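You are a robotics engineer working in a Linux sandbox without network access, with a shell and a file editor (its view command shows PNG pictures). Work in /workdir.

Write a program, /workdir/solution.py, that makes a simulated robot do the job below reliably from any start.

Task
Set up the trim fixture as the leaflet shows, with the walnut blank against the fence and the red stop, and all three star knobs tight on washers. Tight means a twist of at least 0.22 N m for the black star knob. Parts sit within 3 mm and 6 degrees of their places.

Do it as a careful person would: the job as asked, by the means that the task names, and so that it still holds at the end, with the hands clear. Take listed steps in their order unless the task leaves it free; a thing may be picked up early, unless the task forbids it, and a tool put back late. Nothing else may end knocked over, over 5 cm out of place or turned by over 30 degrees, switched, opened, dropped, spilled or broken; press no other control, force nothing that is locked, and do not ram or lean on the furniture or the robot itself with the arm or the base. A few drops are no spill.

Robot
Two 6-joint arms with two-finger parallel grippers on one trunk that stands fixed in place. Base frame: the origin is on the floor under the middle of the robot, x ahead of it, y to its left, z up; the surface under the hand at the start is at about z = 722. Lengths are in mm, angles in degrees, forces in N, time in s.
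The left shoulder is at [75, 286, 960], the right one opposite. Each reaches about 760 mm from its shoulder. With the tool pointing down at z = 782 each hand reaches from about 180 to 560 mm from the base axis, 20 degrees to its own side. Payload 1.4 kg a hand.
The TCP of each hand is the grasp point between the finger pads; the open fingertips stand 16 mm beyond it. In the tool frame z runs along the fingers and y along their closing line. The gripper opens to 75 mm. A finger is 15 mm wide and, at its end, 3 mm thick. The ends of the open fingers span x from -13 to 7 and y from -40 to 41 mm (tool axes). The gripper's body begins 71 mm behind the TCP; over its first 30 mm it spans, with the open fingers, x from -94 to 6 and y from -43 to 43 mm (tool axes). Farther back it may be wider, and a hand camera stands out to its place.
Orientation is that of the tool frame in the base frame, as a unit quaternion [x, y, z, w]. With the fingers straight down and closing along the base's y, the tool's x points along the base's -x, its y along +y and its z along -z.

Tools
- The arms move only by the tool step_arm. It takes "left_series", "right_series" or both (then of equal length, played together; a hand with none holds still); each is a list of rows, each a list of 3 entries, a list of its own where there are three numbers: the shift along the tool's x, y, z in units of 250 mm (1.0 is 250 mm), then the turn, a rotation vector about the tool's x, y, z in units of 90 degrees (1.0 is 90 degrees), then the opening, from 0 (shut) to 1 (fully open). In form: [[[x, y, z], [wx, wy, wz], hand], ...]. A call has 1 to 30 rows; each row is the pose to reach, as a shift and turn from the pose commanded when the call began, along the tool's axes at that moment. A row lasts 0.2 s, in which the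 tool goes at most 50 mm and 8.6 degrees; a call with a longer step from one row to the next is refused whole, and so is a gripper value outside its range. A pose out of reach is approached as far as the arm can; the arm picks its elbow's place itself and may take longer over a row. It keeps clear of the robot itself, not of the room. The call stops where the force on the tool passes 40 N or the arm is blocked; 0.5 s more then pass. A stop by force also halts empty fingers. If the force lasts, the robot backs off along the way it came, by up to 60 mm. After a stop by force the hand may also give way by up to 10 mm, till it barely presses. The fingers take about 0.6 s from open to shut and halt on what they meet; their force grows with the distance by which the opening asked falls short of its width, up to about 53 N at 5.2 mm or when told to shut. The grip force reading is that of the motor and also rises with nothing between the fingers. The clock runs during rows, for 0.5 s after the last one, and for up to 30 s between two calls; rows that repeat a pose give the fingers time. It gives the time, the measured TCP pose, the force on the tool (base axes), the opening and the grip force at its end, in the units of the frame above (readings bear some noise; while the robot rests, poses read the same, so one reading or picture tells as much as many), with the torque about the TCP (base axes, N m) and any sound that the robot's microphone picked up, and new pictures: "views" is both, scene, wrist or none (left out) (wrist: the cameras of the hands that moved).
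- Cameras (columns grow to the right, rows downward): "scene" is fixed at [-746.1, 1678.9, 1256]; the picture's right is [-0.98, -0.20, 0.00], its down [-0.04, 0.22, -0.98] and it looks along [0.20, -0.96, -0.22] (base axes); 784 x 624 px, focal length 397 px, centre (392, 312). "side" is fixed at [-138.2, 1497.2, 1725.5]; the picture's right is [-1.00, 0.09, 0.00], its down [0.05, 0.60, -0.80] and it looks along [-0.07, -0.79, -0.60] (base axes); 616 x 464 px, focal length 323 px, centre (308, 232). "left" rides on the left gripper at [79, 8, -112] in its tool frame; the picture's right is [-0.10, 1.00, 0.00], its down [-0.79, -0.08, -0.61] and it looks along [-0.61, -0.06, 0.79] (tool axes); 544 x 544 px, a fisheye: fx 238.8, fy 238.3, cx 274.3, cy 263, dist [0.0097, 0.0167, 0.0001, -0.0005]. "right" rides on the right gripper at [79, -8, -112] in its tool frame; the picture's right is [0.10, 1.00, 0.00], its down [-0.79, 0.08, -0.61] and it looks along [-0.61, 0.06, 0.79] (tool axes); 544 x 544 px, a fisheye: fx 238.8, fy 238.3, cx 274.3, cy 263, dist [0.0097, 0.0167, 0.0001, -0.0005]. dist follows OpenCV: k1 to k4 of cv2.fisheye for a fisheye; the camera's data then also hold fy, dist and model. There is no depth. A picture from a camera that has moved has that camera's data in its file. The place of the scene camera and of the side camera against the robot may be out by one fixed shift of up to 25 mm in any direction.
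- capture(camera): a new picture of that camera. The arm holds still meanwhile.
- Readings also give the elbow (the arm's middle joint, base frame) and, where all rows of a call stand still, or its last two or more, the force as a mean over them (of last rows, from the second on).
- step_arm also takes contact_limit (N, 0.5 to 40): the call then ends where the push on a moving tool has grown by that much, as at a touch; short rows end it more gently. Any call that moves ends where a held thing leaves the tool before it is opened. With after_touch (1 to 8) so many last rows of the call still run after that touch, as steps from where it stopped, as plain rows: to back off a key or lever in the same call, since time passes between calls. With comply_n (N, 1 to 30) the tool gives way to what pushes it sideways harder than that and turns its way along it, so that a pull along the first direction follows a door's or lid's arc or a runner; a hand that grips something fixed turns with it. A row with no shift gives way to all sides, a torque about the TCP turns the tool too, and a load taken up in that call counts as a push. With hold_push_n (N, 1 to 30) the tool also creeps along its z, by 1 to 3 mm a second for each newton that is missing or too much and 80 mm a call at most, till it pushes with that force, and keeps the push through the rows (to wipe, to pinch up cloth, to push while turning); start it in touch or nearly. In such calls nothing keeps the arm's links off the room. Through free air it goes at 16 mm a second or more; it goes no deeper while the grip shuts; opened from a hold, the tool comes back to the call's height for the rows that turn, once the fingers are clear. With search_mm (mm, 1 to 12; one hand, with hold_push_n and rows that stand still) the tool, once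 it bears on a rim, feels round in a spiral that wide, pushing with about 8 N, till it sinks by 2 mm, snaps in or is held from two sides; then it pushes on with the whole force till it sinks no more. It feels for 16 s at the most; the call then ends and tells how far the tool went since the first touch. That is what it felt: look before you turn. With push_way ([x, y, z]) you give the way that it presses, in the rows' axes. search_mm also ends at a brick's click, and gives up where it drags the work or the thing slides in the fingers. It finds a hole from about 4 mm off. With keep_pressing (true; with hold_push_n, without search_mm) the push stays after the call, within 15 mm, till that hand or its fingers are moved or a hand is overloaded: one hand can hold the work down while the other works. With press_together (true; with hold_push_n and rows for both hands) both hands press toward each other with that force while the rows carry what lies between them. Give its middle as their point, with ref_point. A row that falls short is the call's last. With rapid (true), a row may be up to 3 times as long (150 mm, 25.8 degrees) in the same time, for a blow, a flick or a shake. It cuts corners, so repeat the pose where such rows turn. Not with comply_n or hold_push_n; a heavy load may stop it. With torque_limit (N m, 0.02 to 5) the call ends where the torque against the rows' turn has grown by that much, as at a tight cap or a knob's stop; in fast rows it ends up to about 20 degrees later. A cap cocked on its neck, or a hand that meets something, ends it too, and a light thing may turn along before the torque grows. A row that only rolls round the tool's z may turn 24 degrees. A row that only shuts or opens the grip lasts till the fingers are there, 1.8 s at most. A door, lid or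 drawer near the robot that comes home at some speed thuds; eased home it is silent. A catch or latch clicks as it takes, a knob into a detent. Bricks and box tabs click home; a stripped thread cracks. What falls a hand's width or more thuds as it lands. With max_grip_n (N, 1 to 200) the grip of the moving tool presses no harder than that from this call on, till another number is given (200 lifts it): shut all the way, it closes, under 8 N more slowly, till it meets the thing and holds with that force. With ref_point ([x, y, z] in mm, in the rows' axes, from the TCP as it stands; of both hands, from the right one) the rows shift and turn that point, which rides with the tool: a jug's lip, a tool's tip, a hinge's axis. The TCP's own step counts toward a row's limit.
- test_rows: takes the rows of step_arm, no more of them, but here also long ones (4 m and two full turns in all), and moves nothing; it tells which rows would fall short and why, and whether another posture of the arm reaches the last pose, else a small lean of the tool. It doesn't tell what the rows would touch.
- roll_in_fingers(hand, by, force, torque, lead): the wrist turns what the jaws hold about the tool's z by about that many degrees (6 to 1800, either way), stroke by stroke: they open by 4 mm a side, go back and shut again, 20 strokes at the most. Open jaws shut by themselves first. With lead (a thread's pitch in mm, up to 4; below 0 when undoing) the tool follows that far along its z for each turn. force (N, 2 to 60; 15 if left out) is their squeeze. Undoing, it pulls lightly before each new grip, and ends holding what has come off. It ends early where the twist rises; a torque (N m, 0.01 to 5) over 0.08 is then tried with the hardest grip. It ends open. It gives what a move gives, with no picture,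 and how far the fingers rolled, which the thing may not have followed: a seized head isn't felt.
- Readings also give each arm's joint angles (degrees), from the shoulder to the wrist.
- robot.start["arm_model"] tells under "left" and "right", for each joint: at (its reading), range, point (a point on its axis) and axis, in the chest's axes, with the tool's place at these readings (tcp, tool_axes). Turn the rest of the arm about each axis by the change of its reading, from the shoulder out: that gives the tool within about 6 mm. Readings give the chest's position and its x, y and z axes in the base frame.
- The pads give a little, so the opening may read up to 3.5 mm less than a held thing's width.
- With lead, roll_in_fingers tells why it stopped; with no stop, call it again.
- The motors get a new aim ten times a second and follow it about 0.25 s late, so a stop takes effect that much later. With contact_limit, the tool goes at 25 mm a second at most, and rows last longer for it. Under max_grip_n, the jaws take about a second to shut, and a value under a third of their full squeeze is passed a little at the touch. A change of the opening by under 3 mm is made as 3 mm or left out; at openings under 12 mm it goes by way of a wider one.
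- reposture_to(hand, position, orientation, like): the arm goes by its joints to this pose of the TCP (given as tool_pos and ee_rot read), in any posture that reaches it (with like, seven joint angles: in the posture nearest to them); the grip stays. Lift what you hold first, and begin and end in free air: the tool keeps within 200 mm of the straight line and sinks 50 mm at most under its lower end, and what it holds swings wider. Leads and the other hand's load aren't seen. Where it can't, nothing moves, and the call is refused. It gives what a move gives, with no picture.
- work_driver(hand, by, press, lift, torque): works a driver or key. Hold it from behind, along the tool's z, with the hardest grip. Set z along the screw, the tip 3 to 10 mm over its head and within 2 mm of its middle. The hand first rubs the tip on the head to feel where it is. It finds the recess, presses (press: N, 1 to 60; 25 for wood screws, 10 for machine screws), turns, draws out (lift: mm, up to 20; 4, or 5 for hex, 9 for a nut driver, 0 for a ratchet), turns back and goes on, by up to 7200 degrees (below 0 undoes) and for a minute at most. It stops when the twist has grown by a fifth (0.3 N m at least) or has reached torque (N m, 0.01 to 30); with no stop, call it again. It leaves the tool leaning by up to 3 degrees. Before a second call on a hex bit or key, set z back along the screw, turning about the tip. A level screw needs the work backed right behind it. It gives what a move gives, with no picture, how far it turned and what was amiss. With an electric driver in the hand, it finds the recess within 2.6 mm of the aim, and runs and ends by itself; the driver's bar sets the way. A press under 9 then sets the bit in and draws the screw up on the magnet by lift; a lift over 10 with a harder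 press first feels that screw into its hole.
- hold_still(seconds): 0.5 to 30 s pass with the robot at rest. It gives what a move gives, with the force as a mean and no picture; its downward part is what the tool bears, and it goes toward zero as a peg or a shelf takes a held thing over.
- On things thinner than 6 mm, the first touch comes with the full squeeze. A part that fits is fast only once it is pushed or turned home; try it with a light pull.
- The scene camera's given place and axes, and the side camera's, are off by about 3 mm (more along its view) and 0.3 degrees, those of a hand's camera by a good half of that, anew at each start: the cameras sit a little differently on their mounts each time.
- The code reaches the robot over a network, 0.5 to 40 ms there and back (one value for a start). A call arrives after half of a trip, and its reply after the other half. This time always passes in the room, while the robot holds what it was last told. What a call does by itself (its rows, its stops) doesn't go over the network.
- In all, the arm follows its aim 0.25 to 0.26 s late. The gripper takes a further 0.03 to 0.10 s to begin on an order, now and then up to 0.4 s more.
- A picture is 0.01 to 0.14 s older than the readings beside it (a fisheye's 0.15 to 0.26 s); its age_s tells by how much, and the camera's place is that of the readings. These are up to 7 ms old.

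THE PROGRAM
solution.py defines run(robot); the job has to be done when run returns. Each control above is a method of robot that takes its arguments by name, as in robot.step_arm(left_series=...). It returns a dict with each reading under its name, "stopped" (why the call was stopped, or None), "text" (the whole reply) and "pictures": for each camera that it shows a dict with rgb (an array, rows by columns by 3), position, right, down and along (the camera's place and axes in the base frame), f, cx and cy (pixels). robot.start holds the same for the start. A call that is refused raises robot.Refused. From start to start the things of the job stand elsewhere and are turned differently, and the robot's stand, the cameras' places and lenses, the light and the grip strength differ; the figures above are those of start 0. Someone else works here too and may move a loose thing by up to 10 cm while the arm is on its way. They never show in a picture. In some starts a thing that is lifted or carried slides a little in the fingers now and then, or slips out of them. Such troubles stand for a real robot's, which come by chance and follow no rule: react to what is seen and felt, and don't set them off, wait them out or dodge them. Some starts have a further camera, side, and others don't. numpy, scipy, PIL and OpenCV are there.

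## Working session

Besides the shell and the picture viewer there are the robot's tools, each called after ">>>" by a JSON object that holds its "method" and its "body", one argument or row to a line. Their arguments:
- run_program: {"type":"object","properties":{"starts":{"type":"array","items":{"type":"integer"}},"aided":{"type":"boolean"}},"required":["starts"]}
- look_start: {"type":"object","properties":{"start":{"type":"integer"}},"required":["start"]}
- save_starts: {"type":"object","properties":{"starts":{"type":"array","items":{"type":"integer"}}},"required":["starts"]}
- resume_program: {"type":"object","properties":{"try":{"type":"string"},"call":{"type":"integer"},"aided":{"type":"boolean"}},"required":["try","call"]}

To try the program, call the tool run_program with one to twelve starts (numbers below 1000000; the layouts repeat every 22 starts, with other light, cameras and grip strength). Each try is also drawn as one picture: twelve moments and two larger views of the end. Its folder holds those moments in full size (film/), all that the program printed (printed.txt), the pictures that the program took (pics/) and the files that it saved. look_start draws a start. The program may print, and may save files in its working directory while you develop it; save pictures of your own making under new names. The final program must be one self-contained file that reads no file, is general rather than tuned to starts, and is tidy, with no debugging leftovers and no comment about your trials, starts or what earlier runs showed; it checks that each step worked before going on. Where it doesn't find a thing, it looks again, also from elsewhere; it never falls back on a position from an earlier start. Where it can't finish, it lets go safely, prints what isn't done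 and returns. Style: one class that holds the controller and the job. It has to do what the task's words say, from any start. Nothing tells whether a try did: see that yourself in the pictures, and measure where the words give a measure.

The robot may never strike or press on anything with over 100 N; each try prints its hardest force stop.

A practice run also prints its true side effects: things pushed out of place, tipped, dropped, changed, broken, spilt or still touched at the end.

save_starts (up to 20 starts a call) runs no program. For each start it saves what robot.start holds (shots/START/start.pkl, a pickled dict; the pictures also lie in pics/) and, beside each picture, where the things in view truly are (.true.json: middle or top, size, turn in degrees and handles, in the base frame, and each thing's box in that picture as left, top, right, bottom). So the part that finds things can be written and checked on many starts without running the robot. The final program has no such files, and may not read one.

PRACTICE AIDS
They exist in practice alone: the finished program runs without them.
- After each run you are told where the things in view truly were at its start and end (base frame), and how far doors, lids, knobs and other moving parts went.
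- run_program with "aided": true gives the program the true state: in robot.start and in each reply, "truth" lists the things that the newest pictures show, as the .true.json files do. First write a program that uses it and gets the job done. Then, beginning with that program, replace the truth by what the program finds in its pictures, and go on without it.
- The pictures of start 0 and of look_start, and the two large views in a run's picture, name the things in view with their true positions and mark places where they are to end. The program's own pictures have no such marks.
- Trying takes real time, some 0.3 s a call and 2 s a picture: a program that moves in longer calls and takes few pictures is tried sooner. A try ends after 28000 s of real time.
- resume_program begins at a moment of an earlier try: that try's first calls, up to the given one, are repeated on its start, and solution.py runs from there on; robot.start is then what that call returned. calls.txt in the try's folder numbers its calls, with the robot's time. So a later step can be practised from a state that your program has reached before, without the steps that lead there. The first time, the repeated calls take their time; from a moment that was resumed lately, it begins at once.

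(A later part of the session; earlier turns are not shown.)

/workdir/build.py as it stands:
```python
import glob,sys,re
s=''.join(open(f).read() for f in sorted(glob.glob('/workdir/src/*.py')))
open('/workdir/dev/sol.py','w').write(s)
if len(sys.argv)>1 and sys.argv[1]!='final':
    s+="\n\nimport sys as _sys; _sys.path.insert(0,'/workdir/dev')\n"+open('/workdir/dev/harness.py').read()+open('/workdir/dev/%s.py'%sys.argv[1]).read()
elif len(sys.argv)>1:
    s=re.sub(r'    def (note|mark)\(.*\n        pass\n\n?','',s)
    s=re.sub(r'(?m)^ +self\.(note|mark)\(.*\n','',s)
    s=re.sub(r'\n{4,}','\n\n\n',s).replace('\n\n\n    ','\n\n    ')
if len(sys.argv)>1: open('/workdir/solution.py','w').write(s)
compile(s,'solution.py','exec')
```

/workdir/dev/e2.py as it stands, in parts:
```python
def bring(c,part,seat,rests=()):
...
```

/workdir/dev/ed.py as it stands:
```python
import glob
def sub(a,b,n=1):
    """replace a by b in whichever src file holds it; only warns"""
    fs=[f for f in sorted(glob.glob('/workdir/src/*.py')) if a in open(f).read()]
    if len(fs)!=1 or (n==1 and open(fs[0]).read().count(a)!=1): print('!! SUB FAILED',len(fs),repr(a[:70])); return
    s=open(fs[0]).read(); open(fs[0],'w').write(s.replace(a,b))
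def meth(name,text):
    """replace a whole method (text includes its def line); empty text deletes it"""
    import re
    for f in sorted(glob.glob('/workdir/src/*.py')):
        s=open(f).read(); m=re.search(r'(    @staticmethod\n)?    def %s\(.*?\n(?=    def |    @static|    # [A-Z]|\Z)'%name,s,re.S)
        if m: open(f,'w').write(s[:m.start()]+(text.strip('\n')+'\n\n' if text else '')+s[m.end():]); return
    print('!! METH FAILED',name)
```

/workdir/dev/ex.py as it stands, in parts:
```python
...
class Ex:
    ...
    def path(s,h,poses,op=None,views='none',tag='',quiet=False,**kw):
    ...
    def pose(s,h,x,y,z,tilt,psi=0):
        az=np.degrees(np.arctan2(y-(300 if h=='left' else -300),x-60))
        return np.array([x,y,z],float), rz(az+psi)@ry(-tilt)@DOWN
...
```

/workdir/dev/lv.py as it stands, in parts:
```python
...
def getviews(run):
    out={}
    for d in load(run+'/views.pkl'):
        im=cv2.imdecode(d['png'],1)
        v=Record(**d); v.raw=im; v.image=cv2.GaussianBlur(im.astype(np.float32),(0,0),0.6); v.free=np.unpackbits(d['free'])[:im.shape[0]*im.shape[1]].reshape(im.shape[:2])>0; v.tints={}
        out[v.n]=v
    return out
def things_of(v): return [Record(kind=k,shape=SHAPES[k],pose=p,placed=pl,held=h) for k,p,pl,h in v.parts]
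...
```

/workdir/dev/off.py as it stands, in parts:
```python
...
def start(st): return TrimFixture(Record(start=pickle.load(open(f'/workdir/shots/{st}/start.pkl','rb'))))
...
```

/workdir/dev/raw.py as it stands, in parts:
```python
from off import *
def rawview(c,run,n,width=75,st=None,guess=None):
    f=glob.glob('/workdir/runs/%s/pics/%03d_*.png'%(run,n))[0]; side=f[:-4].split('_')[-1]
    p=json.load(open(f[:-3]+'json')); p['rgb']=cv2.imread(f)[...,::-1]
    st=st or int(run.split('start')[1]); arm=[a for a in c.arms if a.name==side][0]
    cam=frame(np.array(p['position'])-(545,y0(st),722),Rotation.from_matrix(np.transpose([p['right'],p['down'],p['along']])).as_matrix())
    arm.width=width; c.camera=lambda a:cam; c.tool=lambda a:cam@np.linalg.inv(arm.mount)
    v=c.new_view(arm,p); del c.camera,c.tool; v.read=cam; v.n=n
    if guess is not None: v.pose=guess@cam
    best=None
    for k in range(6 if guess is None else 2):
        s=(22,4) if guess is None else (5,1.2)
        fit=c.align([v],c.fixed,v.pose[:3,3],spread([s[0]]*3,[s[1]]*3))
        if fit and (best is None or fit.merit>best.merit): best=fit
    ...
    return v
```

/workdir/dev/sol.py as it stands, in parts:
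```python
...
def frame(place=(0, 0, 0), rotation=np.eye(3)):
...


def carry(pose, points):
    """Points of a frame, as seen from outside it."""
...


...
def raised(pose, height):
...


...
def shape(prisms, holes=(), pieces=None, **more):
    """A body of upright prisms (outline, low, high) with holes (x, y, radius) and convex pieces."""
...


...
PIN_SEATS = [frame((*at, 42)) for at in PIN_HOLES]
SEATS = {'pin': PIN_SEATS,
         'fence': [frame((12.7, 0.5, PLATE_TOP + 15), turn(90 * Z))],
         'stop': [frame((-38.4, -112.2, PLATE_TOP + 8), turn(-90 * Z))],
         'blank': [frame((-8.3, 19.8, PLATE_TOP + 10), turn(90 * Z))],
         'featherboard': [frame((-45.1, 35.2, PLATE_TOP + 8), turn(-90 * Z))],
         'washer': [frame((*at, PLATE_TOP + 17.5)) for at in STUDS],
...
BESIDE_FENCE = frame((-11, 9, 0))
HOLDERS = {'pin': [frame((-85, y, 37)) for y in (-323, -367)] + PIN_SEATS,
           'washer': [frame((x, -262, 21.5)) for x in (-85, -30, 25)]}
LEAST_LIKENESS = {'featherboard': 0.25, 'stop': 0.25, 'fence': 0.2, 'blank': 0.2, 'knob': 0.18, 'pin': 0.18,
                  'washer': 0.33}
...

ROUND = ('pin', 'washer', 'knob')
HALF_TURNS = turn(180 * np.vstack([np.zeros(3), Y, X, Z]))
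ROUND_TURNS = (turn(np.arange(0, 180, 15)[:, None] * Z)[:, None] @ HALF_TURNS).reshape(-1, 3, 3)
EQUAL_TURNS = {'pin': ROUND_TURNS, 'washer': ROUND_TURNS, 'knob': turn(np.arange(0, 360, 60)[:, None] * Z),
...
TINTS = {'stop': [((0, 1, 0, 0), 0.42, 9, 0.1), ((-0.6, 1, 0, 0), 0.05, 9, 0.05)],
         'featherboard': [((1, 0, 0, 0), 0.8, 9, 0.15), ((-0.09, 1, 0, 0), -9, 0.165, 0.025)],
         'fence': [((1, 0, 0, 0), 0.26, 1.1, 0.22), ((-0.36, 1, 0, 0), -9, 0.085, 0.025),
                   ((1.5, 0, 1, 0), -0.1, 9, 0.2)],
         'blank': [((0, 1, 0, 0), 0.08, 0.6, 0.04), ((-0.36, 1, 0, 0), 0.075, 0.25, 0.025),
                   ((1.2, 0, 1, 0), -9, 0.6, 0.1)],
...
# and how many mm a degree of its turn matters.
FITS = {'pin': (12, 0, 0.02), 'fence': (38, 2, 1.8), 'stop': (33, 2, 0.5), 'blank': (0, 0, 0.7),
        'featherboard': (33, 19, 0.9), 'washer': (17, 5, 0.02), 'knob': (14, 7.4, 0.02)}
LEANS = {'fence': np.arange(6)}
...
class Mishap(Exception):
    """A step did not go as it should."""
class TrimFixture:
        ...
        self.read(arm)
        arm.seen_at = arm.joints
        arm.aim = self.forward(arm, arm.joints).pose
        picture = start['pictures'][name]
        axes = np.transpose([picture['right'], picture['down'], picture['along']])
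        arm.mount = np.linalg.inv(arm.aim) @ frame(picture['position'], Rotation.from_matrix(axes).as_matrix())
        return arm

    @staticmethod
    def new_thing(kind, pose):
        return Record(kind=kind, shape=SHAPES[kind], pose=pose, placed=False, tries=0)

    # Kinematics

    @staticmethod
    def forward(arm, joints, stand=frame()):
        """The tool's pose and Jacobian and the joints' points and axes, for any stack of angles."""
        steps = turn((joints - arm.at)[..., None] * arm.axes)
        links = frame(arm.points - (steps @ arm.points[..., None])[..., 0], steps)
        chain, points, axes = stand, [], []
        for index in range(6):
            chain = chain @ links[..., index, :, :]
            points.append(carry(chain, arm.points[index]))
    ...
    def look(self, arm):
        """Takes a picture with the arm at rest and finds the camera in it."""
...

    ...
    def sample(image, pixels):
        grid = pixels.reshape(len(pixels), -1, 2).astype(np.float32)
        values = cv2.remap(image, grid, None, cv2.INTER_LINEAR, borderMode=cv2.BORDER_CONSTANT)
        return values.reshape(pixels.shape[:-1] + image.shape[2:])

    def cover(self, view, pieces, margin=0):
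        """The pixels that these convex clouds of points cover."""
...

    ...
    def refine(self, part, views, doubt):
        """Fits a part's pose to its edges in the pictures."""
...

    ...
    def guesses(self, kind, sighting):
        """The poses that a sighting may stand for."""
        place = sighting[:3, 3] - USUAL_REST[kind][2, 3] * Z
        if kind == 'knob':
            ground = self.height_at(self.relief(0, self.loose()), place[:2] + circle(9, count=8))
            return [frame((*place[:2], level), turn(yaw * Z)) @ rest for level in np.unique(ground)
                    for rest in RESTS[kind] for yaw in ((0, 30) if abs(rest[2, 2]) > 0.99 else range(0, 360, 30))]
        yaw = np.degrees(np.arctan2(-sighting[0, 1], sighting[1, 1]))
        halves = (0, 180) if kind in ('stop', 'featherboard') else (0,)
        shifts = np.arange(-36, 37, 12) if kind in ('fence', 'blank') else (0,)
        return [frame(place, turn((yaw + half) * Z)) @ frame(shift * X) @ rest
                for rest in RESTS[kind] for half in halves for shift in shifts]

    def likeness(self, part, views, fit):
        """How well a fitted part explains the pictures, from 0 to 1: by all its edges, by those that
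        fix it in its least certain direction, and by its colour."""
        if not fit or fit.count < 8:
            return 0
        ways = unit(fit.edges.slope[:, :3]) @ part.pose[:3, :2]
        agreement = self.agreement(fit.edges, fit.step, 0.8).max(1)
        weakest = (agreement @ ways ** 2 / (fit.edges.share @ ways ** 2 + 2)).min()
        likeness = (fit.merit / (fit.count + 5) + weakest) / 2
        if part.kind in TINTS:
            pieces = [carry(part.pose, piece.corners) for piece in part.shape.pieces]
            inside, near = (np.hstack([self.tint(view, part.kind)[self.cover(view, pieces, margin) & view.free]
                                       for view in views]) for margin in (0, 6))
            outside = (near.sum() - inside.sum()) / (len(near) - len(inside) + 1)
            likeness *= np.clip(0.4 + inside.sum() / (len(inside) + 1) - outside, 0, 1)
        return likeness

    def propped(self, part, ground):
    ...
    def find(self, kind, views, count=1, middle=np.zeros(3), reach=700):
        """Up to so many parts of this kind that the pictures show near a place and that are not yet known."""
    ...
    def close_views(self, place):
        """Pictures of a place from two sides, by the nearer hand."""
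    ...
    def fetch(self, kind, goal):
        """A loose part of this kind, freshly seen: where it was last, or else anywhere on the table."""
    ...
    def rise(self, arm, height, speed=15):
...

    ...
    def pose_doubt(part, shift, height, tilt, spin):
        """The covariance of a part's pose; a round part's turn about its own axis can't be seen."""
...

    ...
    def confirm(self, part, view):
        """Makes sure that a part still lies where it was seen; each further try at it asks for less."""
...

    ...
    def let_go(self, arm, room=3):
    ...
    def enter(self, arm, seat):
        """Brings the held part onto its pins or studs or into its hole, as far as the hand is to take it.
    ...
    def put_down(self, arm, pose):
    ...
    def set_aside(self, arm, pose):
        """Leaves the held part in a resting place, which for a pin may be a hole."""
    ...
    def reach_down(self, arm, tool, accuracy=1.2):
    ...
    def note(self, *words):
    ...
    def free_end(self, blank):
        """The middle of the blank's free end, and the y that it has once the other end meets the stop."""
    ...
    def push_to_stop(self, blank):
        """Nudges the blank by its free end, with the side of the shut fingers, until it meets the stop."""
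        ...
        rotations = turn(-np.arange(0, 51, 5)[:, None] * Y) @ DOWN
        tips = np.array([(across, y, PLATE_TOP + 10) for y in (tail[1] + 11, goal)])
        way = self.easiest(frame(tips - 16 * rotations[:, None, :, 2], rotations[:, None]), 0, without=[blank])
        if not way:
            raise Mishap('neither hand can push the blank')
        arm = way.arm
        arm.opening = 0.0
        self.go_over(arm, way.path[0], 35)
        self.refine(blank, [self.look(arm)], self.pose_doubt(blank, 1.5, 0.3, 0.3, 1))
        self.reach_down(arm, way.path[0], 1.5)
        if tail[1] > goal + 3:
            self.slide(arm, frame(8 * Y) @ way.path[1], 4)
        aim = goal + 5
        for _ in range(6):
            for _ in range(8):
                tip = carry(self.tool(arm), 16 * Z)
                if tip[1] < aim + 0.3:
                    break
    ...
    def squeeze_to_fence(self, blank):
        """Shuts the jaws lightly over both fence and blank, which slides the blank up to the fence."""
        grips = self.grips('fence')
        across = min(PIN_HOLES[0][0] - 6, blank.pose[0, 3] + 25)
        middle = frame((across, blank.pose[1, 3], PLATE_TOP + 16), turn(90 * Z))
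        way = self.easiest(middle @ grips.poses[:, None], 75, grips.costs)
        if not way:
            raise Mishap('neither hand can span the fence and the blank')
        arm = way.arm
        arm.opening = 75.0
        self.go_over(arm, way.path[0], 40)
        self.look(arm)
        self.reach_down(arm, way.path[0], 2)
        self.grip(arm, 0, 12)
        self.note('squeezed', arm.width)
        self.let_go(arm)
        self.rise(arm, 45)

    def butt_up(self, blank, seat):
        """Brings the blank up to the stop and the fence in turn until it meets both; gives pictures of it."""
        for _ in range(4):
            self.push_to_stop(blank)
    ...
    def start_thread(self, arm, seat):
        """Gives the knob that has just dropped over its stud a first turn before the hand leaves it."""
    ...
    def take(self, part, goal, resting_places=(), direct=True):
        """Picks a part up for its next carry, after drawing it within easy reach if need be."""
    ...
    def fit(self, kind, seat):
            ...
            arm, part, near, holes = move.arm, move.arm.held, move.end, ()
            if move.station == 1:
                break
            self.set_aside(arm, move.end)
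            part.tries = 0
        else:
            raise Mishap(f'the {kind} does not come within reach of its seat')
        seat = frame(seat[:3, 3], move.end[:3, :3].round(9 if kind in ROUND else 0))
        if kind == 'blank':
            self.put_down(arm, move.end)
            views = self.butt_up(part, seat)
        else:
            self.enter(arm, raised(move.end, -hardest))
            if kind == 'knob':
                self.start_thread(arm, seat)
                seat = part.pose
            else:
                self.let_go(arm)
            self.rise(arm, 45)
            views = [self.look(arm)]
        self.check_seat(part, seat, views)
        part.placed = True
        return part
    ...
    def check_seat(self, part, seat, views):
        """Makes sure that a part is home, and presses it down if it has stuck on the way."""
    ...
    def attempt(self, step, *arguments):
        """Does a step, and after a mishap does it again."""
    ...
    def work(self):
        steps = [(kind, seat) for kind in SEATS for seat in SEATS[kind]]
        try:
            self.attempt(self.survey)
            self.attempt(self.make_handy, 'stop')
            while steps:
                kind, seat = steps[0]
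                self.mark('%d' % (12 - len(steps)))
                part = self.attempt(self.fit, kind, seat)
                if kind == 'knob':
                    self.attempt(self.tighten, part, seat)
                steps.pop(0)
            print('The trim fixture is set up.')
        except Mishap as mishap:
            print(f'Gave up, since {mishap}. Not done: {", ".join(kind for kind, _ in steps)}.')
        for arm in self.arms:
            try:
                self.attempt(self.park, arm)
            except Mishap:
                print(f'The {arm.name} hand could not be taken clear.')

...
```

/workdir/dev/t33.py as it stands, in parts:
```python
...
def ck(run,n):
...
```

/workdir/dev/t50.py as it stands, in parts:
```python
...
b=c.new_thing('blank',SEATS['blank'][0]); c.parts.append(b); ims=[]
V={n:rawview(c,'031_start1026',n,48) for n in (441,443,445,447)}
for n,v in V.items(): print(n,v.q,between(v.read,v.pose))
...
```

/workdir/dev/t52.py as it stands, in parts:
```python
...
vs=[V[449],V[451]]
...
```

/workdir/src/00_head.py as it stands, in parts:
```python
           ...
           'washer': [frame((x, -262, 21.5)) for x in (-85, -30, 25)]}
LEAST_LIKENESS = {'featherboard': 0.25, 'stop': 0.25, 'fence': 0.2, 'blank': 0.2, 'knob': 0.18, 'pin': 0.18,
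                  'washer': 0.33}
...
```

View /tmp/a.png

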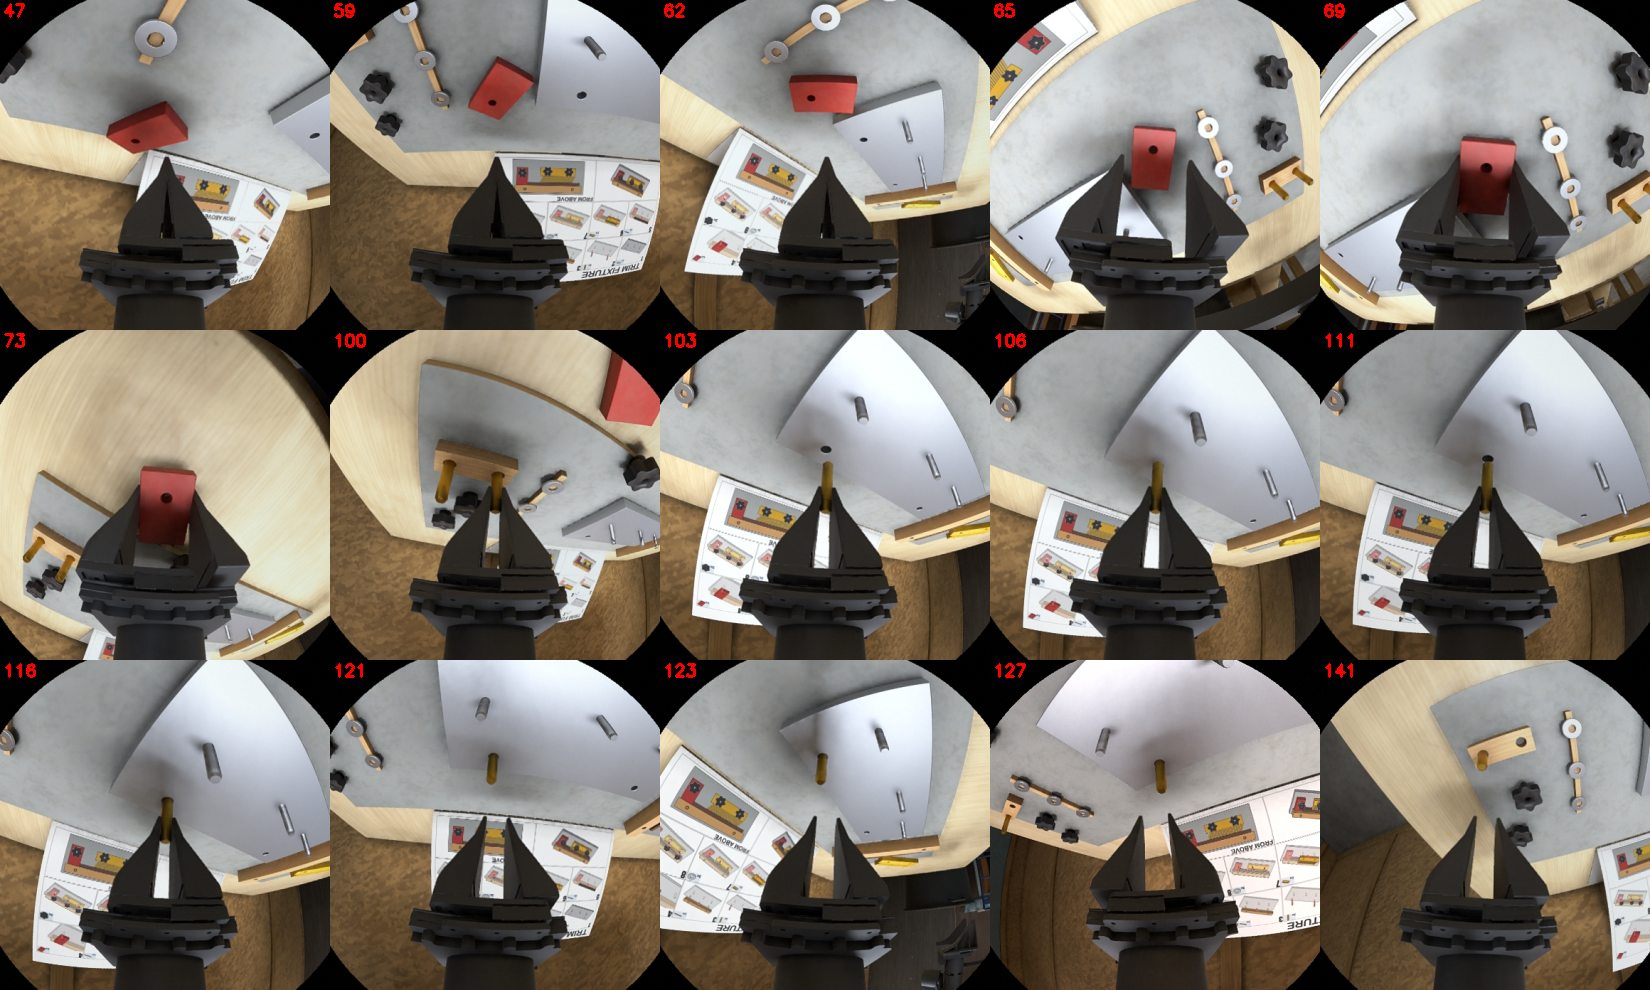

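```bash
cd /workdir; cp -r src src_after031; cat > /tmp/e.py <<'E'
from ed import *
sub('''        likeness = (fit.merit / (fit.count + 5) + weakest) / 2
        if part.kind in TINTS:
            pieces = [carry(part.pose, piece.corners) for piece in part.shape.pieces]
            inside, near = (np.hstack([self.tint(view, part.kind)[self.cover(view, pieces, margin) & view.free]
                                       for view in views]) for margin in (0, 6))
            outside = (near.sum() - inside.sum()) / (len(near) - len(inside) + 1)
            likeness *= np.clip(0.4 + inside.sum() / (len(inside) + 1) - outside, 0, 1)
        return likeness
''','''        colour = np.clip(0.4 + self.contrast(part, views), 0, 1) if part.kind in TINTS else 1
        return colour * (fit.merit / (fit.count + 5) + weakest) / 2

    def contrast(self, part, views):
        """How much more a part has its colour than what lies round it; for a bar, also at either end."""
        tint = np.hstack([self.tint(view, part.kind)[view.free] for view in views])

        def covered(shift, margin=0):
            pieces = [carry(part.pose, piece.corners + shift * X) for piece in part.shape.pieces]
            return np.hstack([self.cover(view, pieces, margin)[view.free] for view in views])

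        def mean(zone, usual=0, weight=1):
            return (tint[zone].sum() + usual * weight) / (zone.sum() + weight)

        on = covered(0)
        inside, outside = mean(on), mean(covered(0, 6) & ~on)
        ends = [mean(on & ~covered(-shift), inside, 30) - mean(covered(shift) & ~on, outside, 30)
                for shift in (-15, 15) if part.kind in BARS]
        return min([inside - outside] + ends)
''')
sub("if kind in ('fence', 'blank') else (0,)","if kind in BARS else (0,)")
sub("ROUND = ('pin', 'washer', 'knob')\n","ROUND = ('pin', 'washer', 'knob')\nBARS = ('fence', 'blank')\n")
E
PYTHONPATH=dev python3 /tmp/e.py; python3 build.py; cat > dev/t53.py <<'E'
from t33 import *
from lv import getviews, things_of
import sol,re
c=start(0); out=[]
for f in sorted(glob.glob('/workdir/runs/02[45]*/log.txt')):
    run=f[:-8]; V=None; last=[]
    for l in open(f):
        w=l.split()
        if len(w)>2 and w[1]=='view': last.append(int(w[2]))
        if len(w)>2 and w[1] in('hover','SEAT') and w[2] in BARS:
            V=V or getviews(run); vs=[V[n] for n in last[-(2 if w[1:3]==['SEAT','blank'] else 1):]]
            c.parts=things_of(vs[-1]); p=[t for t in c.parts if t.kind==w[2]][0]
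            if w[1]=='SEAT': p.pose=SEATS[p.kind][0]
            fit=c.refine(p,vs,c.pose_doubt(p,1.5,.3,.3,2)); new=c.likeness(p,vs,fit); B=sol.BARS; sol.BARS=(); old=c.likeness(p,vs,fit); sol.BARS=B
            P=p.pose; wrong=[]
            for s in (-40,-20,20,40):
                p.pose=P@frame(s*X); wrong.append(c.likeness(p,vs,c.refine(p,vs,c.pose_doubt(p,1.5,.3,.3,2))))
            out.append((w[1],w[2],old,new,max(wrong),run[-12:],last[-1]))
for k in sorted({o[:2] for o in out}):
    R=sorted([o for o in out if o[:2]==k],key=lambda o:o[3]); print(k,len(R),'median old/new/wrong',np.median([o[2:5] for o in R],0).round(2).tolist(),'wrong>new',sum(o[4]>o[3] for o in R))
    print('   ',[(round(float(o[2]),2),round(float(o[3]),2),round(float(o[4]),2),o[5][-3:],o[6]) for o in R[:6]])
E
cd dev; export OMP_NUM_THREADS=1 OPENBLAS_NUM_THREADS=1; sed -i 's/^for g in c.guesses.*//' t52.py; python3 t52.py; time python3 t53.py
```

```text
(0.49, [-0.2, 265.2, 23.1], np.float64(-0.0), 0)
[[-17.0, 185.0, 22.0], [-92.0, 182.0, 22.0], [-113.0, 179.0, 22.0], [64.0, 182.0, 22.0], [91.0, 179.0, 22.0], [16.0, 185.0, 22.0], [127.0, 203.0, 22.0], [-134.0, 173.0, 22.0], [-146.0, 347.0, 22.0], [145.0, 113.0, 22.0], [-152.0, 383.0, 22.0]]
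(0.4, [-23.0, 187.6, 22.6], np.float64(-0.0), 0)
('SEAT', 'blank') 23 median old/new/wrong [0.22, 0.2, 0.08] wrong>new 1
    [(0.21, 0.1, 0.12, '300', 120), (0.15, 0.13, 0.09, '278', 99), (0.17, 0.16, 0.07, '289', 72), (0.18, 0.16, 0.07, '272', 72), (0.17, 0.16, 0.07, '298', 73), (0.2, 0.17, 0.07, '279', 83)]
('SEAT', 'fence') 22 median old/new/wrong [0.59, 0.52, 0.21] wrong>new 0
    [(0.55, 0.33, 0.23, '306', 113), (0.54, 0.34, 0.22, '285', 52), (0.54, 0.36, 0.22, '298', 50), (0.56, 0.36, 0.19, '274', 52), (0.56, 0.39, 0.21, '295', 122), (0.56, 0.39, 0.23, '297', 48)]
('hover', 'blank') 22 median old/new/wrong [0.51, 0.51, 0.14] wrong>new 0
    [(0.39, 0.39, 0.1, '274', 64), (0.39, 0.39, 0.12, '278', 91), (0.42, 0.42, 0.1, '288', 71), (0.44, 0.44, 0.12, '269', 78), (0.45, 0.45, 0.15, '277', 77), (0.46, 0.46, 0.15, '300', 112)]
('hover', 'fence') 40 median old/new/wrong [0.5, 0.42, 0.16] wrong>new 2
    [(0.0, 0.0, 0.0, '300', 47), (0.34, 0.26, 0.08, '278', 50), (0.34, 0.27, 0.07, '278', 58), (0.34, 0.27, 0.08, '278', 49), (0.35, 0.27, 0.08, '278', 55), (0.36, 0.28, 0.08, '278', 40)]
real	0m56.341s
user	0m51.309s
sys	0m3.474s
```

```bash
cd /workdir; grep -B6 -A1 "SEAT blank" runs/025_start289/log.txt | cut -c1-140; grep -B8 -A3 "SEAT blank" runs/027_start306/log.txt | cut -c1-140
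```

```text
254   refine blank 80/117 [ 0.   0.1 -0.1  0.1 -0.   0.1] at [-20.7  19.9  38.5]
254 pushed [-23.5 133.3  39. ] 133.25 [-20.9 129.9  38.4] 129.8
257   view 71 l 149/203 [ 0.1 -0.4  0.4 -0.  -0.2  0.1]
259 squeezed 41.8
262   view 72 l 165/224 [-0.   0.2 -0.2  0.   0.   0.1]
262   refine blank 83/109 [-0.8  1.2  1.5 -0.6  0.1 -0. ] at [-9.1 21.  40.4]
262 SEAT blank 0.65 [-0.8  1.2  1.5 -0.6  0.1 -0. ]
262    seat-truth 1 [-9.1 21.  40.4] ('TRUE', [-9.0, 21.0, 39.0], -90.0, 0, {})
264   view 73 l 213/308 [-0.7  1.   0.1  0.1 -0.1  0.2]
266   view 74 l 174/271 [-0.8 -0.5  0.2  0.  -0.  -0.1]
266   refine blank 267/371 [-0.9  0.8  0.8  0.2 -1.2  0.1] at [-9.2 20.6 39.7]
266 SEAT blank 0.77 [-0.9  0.8  0.8  0.2 -1.2  0.1]
266    seat-truth 2 [-9.2 20.6 39.7] ('TRUE', [-9.0, 21.0, 39.0], -90.0, 0, {})
531   view 3 l 105/206 [-0.3  0.1  0.3 -0.   0.1  0. ]
531   refine blank 64/94 [ 0.1 -0.  -0.1 -0.  -0.  -0.1] at [-6.5 19.6 39.1]
531 pushed [-16.6 133.1  37.7] 133.03 [ -5.7 129.6  38.7] 129.8
534   view 4 l 174/238 [ 0.3  0.3  0.4  0.   0.  -0.1]
536 squeezed 41.9
540   view 5 l 200/297 [-0.5  0.6  0.7  0.1 -0.2  0.2]
542   view 6 l 159/263 [-0.4 -0.  -0.1  0.  -0.1 -0.1]
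542   refine blank 279/375 [-0.2  0.6  0.7  0.1 -1.1 -0. ] at [-8.5 20.4 39.6]
542 SEAT blank 0.76 [-0.2  0.6  0.7  0.1 -1.1 -0. ]
542    seat-truth 2 [-8.5 20.4 39.6] ('TRUE', [-8.0, 20.0, 39.0], 90.0, 0, {})
542   refine blank 279/375 [-0.2  0.6  0.7  0.1 -1.1 -0. ] at [-8.5 20.4 39.6]
542 SEAT blank 0.76 [-0.2  0.6  0.7  0.1 -1.1 -0. ]
542    seat-truth 2 [-8.5 20.4 39.6] ('TRUE', [-8.0, 20.0, 39.0], 90.0, 0, {})
542 END t=952 real=55 cpu=2
```

```bash
cd /workdir; cat > /tmp/e.py <<'E'
from ed import *
meth('fit','''    def bring(self, part, goal, holes=()):
        """Takes a part, by way of resting places if need be, until it is held in a grip that suits its goal."""
        for _ in range(6):
            move = self.take(part, goal, holes)
            if move.station == 1:
                return move
            move.arm.held.tries = 0
            self.set_aside(move.arm, move.end)
            part, holes = self.fetch(part.kind, move.end), ()
        raise Mishap(f'the {part.kind} does not come within reach of its seat')

    def fit(self, kind, seat):
        """Puts a part of this kind into its hole or over its pins or studs."""
        hardest = FITS[kind][0 if kind in LEANS else 1]
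        goal = raised(seat, hardest)
        holes = [hole for hole in PIN_SEATS if kind == 'pin' and hole is not seat
                 and all(np.linalg.norm((part.pose - hole)[:2, 3]) > 20 for part in self.parts)]
        move = self.bring(self.fetch(kind, goal), goal, holes)
        arm, part = move.arm, move.arm.held
        seat = frame(seat[:3, 3], move.end[:3, :3].round(9 if kind in ROUND else 0))
        self.enter(arm, raised(move.end, -hardest))
        if kind == 'knob':
            self.start_thread(arm, seat)
            seat = part.pose
        else:
            self.let_go(arm)
        self.rise(arm, 45)
        self.check_seat(part, seat, [self.look(arm)])
        part.placed = True
        return part

    def fit_blank(self, seat):
        """Lays the blank beside the fence, then brings it up to the stop and the fence until it meets both."""
        blank = self.fetch('blank', seat)
        if not self.lies_by_fence(blank):
            move = self.bring(blank, BESIDE_FENCE @ seat)
            blank = move.arm.held
            self.put_down(move.arm, move.end)
            if self.misfit(blank, blank.pose, self.close_views(seat[:3, 3])) > 6:
                raise Mishap('the blank does not lie where it was put')
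        for slack in (1.3, 1.6, 2.2, 3):
            self.push_to_stop(blank)
            self.squeeze_to_fence(blank)
            misfit = self.misfit(blank, seat, self.close_views(seat[:3, 3]))
            tail, goal = self.free_end(blank)
            if misfit < 4 and tail[1] < goal + slack:
                blank.placed = True
                return
            if misfit > 8:
                break
        raise Mishap('the blank does not meet both the fence and the stop')
''')
meth('butt_up','''    @staticmethod
    def lies_by_fence(blank):
        """Whether the blank stands so near the fence that it can be pushed home."""
        offsets = blank.pose[:3, 3] - SEATS['blank'][0][:3, 3] - (-9, 47, 0)
        skew = 110 * np.abs(blank.pose[:3, 0]) * (1, 0, 1)
        return abs(blank.pose[2, 2]) > 0.9 and np.all(np.abs(offsets) + skew < (14, 53, 5))
''')
sub('''        self.refine(blank, [self.look(arm)], self.pose_doubt(blank, 1.5, 0.3, 0.3, 1))
        self.reach_down(arm, way.path[0], 1.5)''','''        self.confirm(blank, self.look(arm))
        self.reach_down(arm, way.path[0], 1.5)''')
sub('''        self.note('squeezed', arm.width)
        self.let_go(arm)
        self.rise(arm, 45)
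''','''        self.note('squeezed', arm.width)
        together = 39 < arm.width < 43.5
        self.let_go(arm)
        self.rise(arm, 45)
        if not together:
            raise Mishap('the jaws did not shut on the fence and the blank')
''')
sub('''                part = self.attempt(self.fit, kind, seat)
                if kind == 'knob':
                    self.attempt(self.tighten, part, seat)
''','''                if kind == 'blank':
                    self.attempt(self.fit_blank, seat)
                elif kind == 'knob':
                    self.attempt(self.tighten, self.attempt(self.fit, kind, seat), seat)
                else:
                    self.attempt(self.fit, kind, seat)
''')
sub('''HOLDERS = {'pin': [frame((-85, y, 37)) for y in (-323, -367)] + PIN_SEATS,
''','''HOLDERS = {'pin': [frame((-85, y, 37)) for y in (-323, -367)] + PIN_SEATS,
           'blank': [SEATS['blank'][0], BESIDE_FENCE @ SEATS['blank'][0]],
''')
sub("'blank': (0, 0, 0.7),","'blank': (0, 0, 0.7),")
E
PYTHONPATH=dev python3 /tmp/e.py; python3 build.py; cat > dev/t54.py <<'E'
from raw import *
from t33 import ck
from lv import getviews, things_of
import sol
def show(p): return (round(float(p.likeness),2),p.pose[:3,3].round(1).tolist(),float(np.degrees(np.arctan2(p.pose[1,0],p.pose[0,0])).round(1)),int(np.degrees(np.arccos(abs(p.pose[2,2])))),bool(c.lies_by_fence(p)))
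c=ck('025_start289',5); seat=SEATS['blank'][0]
def test(tag,vs):
    c.parts=[c.new_thing(k,s) for k in ('pin','fence','stop') for s in SEATS[k]]
    for p in c.parts: p.placed=True
    F=c.find('blank',vs,1,seat[:3,3],260); b=c.new_thing('blank',seat); c.parts.append(b)
    c.note=lambda *w: print(tag,[show(p) for p in F],'misfit',round(float(w[2]),2),w[3]); c.misfit(b,seat,vs)
V=getviews('/workdir/runs/025_start289'); test('289',[V[73],V[74]])
V=getviews('/workdir/runs/027_start306'); test('306',[V[5],V[6]])
for run in sorted(glob.glob('/workdir/runs/031_*')):
    run=run.split('/')[-1]
test('1026',[rawview(c,'031_start1026',n,48) for n in (441,443)])
# hover likeness of push_to_stop
out=[]
for f in sorted(glob.glob('/workdir/runs/02[45]*/log.txt')):
    L=[l.split() for l in open(f)]; i=[k for k,w in enumerate(L) if len(w)>1 and w[1]=='pushed']
    if not i: continue
    n=[int(w[2]) for w in L[:i[0]] if len(w)>2 and w[1]=='view'][-2]; v=getviews(f[:-8])[n]; c.parts=things_of(v); p=[t for t in c.parts if t.kind=='blank'][0]
    out.append(round(float(c.likeness(p,[v],c.refine(p,[v],c.pose_doubt(p,1.5,.3,.3,2)))),2))
print(sorted(out))
# fence fetches
out=[]
for f in sorted(glob.glob('/workdir/runs/02[45]*/log.txt')):
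    L=[l for l in open(f)]; V=None; last=[]
    for l in L:
        w=l.split()
        if len(w)>2 and w[1]=='view': last.append(int(w[2]))
        if len(w)>2 and w[1]=='fetch' and w[2] in BARS and '[(' in l:
            old,at=eval(l[l.index('[('):].replace('np.float64','').replace('np.float32',''))[0]
            if w[2]=='fence' and at[2]>20 and len(out)%3: out.append(None); continue
            V=V or getviews(f[:-8]); vs=[V[n] for n in last[-2:]]; c.parts=[t for t in things_of(vs[-1]) if t.kind!=w[2]]
            F=c.find(w[2],vs,1,np.array(at),290); out.append((w[2][0],old,round(float(F[0].likeness),2) if F else 0,int(np.linalg.norm(F[0].pose[:3,3]-at)) if F else -1,int(at[2])))
print(sorted([o for o in out if o],key=lambda o:o[2]))
E
cd dev; export OMP_NUM_THREADS=1 OPENBLAS_NUM_THREADS=1; time python3 t54.py
```

```text
289 [(0.68, [-9.0, 20.7, 39.3], 90.0, 0, True)] misfit 0.76 [-0.85  0.76  0.77  0.27 -1.25  0.08]
306 [(0.67, [-8.4, 20.4, 39.3], 90.0, 0, True)] misfit 0.76 [-0.22  0.61  0.74  0.11 -1.14 -0.02]
1026 [(0.62, [-7.1, 22.6, 39.2], 90.1, 1, True)] misfit 0.71 [ 1.12  2.67  0.46  0.21 -2.35  0.16]
[0.38, 0.39, 0.4, 0.41, 0.41, 0.42, 0.42, 0.42, 0.42, 0.45, 0.46, 0.46, 0.46, 0.47, 0.48, 0.48, 0.49, 0.49, 0.49, 0.5, 0.5]
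[('f', 0.58, 0.28, 0, 27), ('f', 0.46, 0.28, 0, 28), ('f', 0.34, 0.29, 0, 15), ('f', 0.36, 0.3, 0, 15), ('f', 0.35, 0.31, 0, 15), ('f', 0.36, 0.31, 0, 15), ('f', 0.37, 0.31, 0, 15), ('f', 0.39, 0.32, 0, 15), ('f', 0.37, 0.32, 0, 15), ('f', 0.37, 0.32, 0, 15), ('f', 0.38, 0.33, 0, 15), ('f', 0.58, 0.33, 0, 27), ('f', 0.38, 0.33, 0, 15), ('f', 0.4, 0.34, 0, 15), ('f', 0.4, 0.34, 0, 15), ('b', 0.46, 0.34, 0, 22), ('f', 0.42, 0.35, 0, 28), ('f', 0.39, 0.35, 0, 15), ('b', 0.45, 0.35, 0, 22), ('f', 0.57, 0.35, 0, 27), ('f', 0.4, 0.36, 0, 15), ('f', 0.6, 0.37, 0, 27), ('f', 0.44, 0.37, 0, 15), ('b', 0.45, 0.37, 0, 22), ('f', 0.58, 0.38, 0, 27), ('b', 0.51, 0.39, 0, 22), ('b', 0.51, 0.4, 0, 22), ('b', 0.51, 0.4, 0, 22), ('f', 0.59, 0.4, 0, 27), ('b', 0.49, 0.41, 0, 22), ('b', 0.46, 0.41, 0, 23), ('b', 0.46, 0.42, 0, 22), ('b', 0.49, 0.42, 0, 22), ('b', 0.54, 0.43, 0, 22), ('b', 0.47, 0.44, 0, 22), ('b', 0.52, 0.45, 0, 22), ('b', 0.55, 0.45, 0, 23), ('b', 0.53, 0.47, 0, 22), ('f', 0.56, 0.47, 0, 27), ('b', 0.52, 0.47, 0, 22), ('b', 0.54, 0.5, 0, 22), ('b', 0.52, 0.5, 0, 23), ('b', 0.54, 0.52, 0, 22), ('b', 0.6, 0.52, 0, 22), ('b', 0.57, 0.56, 0, 22), ('f', 0.61, 0.56, 0, 27), ('b', 0.6, 0.59, 0, 22)]
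real	5m8.526s
user	4m58.333s
sys	0m4.706s
```

```bash
cd /workdir; sed -i "s/'stop': 0.25, 'fence': 0.2, 'blank': 0.2,/'stop': 0.25, 'fence': 0.16, 'blank': 0.2,/" src/00_head.py; for f in runs/02[1245]*/log.txt; do awk -v r=$(basename $(dirname $f)) '/ PLAN /{k=$3} /MISHAP.*held thing|MISHAP.*slipped/{printf "%s:%s ", substr(r,10), k} /SLID/{printf "[slid %s:%s] ", substr(r,10), k}' $f; done; echo; cat runs/031_start10{14,20,32}/printed.txt | cut -c1-100; awk 'length>120' src/*.py
```

```text
[slid 220:blank] [slid 221:pin] [slid 221:blank] [slid 221:blank] [slid 221:blank] [slid 224:pin] [slid 224:blank] [slid 229:pin] [slid 232:pin] [slid 232:knob] [slid 240:pin] [slid 240:blank] [slid 240:blank] [slid 242:pin] [slid 242:knob] [slid 244:pin] 244:featherboard [slid 244:washer] [slid 244:washer] 245:pin [slid 245:blank] [slid 247:pin] [slid 247:pin] [slid 247:knob] 247:knob [slid 251:pin] 251:knob 251:knob 251:knob [slid 253:pin] [slid 253:knob] [slid 253:knob] [slid 254:pin] [slid 254:washer] [slid 254:washer] [slid 256:pin] [slid 256:pin] [slid 256:fence] [slid 256:stop] [slid 256:blank] [slid 256:knob] [slid 260:featherboard] [slid 260:knob] [slid 269:pin] [slid 269:pin] [slid 269:pin] [slid 269:fence] 269:blank [slid 269:knob] [slid 272:pin] [slid 272:stop] [slid 272:washer] [slid 274:blank] 274:featherboard [slid 279:pin] [slid 279:knob] [slid 280:pin] [slid 280:fence] [slid 281:pin] [slid 283:stop] [slid 283:washer] [slid 285:washer] [slid 278:pin] [slid 278:pin] [slid 278:stop] [slid 278:featherboard] [slid 286:pin] [slid 286:knob] [slid 287:knob] 288:stop [slid 288:blank] [slid 289:pin] [slid 289:knob] 297:knob [slid 298:pin] [slid 298:pin] [slid 300:fence] 300:stop [slid 300:featherboard] 300:knob [slid 305:blank] [slid 306:pin] [slid 306:pin] [slid 306:pin]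 [slid 306:pin] [slid 306:blank] 
Trying again, since the stop is no longer where it was.
The trim fixture is set up.
Trying again, since the stop is no longer where it was.
Trying again, since the washer is no longer where it was.
Trying again, since the washer is no longer where it was.
Trying again, since the jaws missed the washer.
The trim fixture is set up.
Trying again, since the stop is no longer where it was.
The trim fixture is set up.
            self.note('fetch', kind, at, [(round(part.likeness, 2), part.pose[:3, 3].round(1).tolist()) for part in found])
```

```bash
cd /workdir; python3 build.py e6
```

```text
(no output)
```

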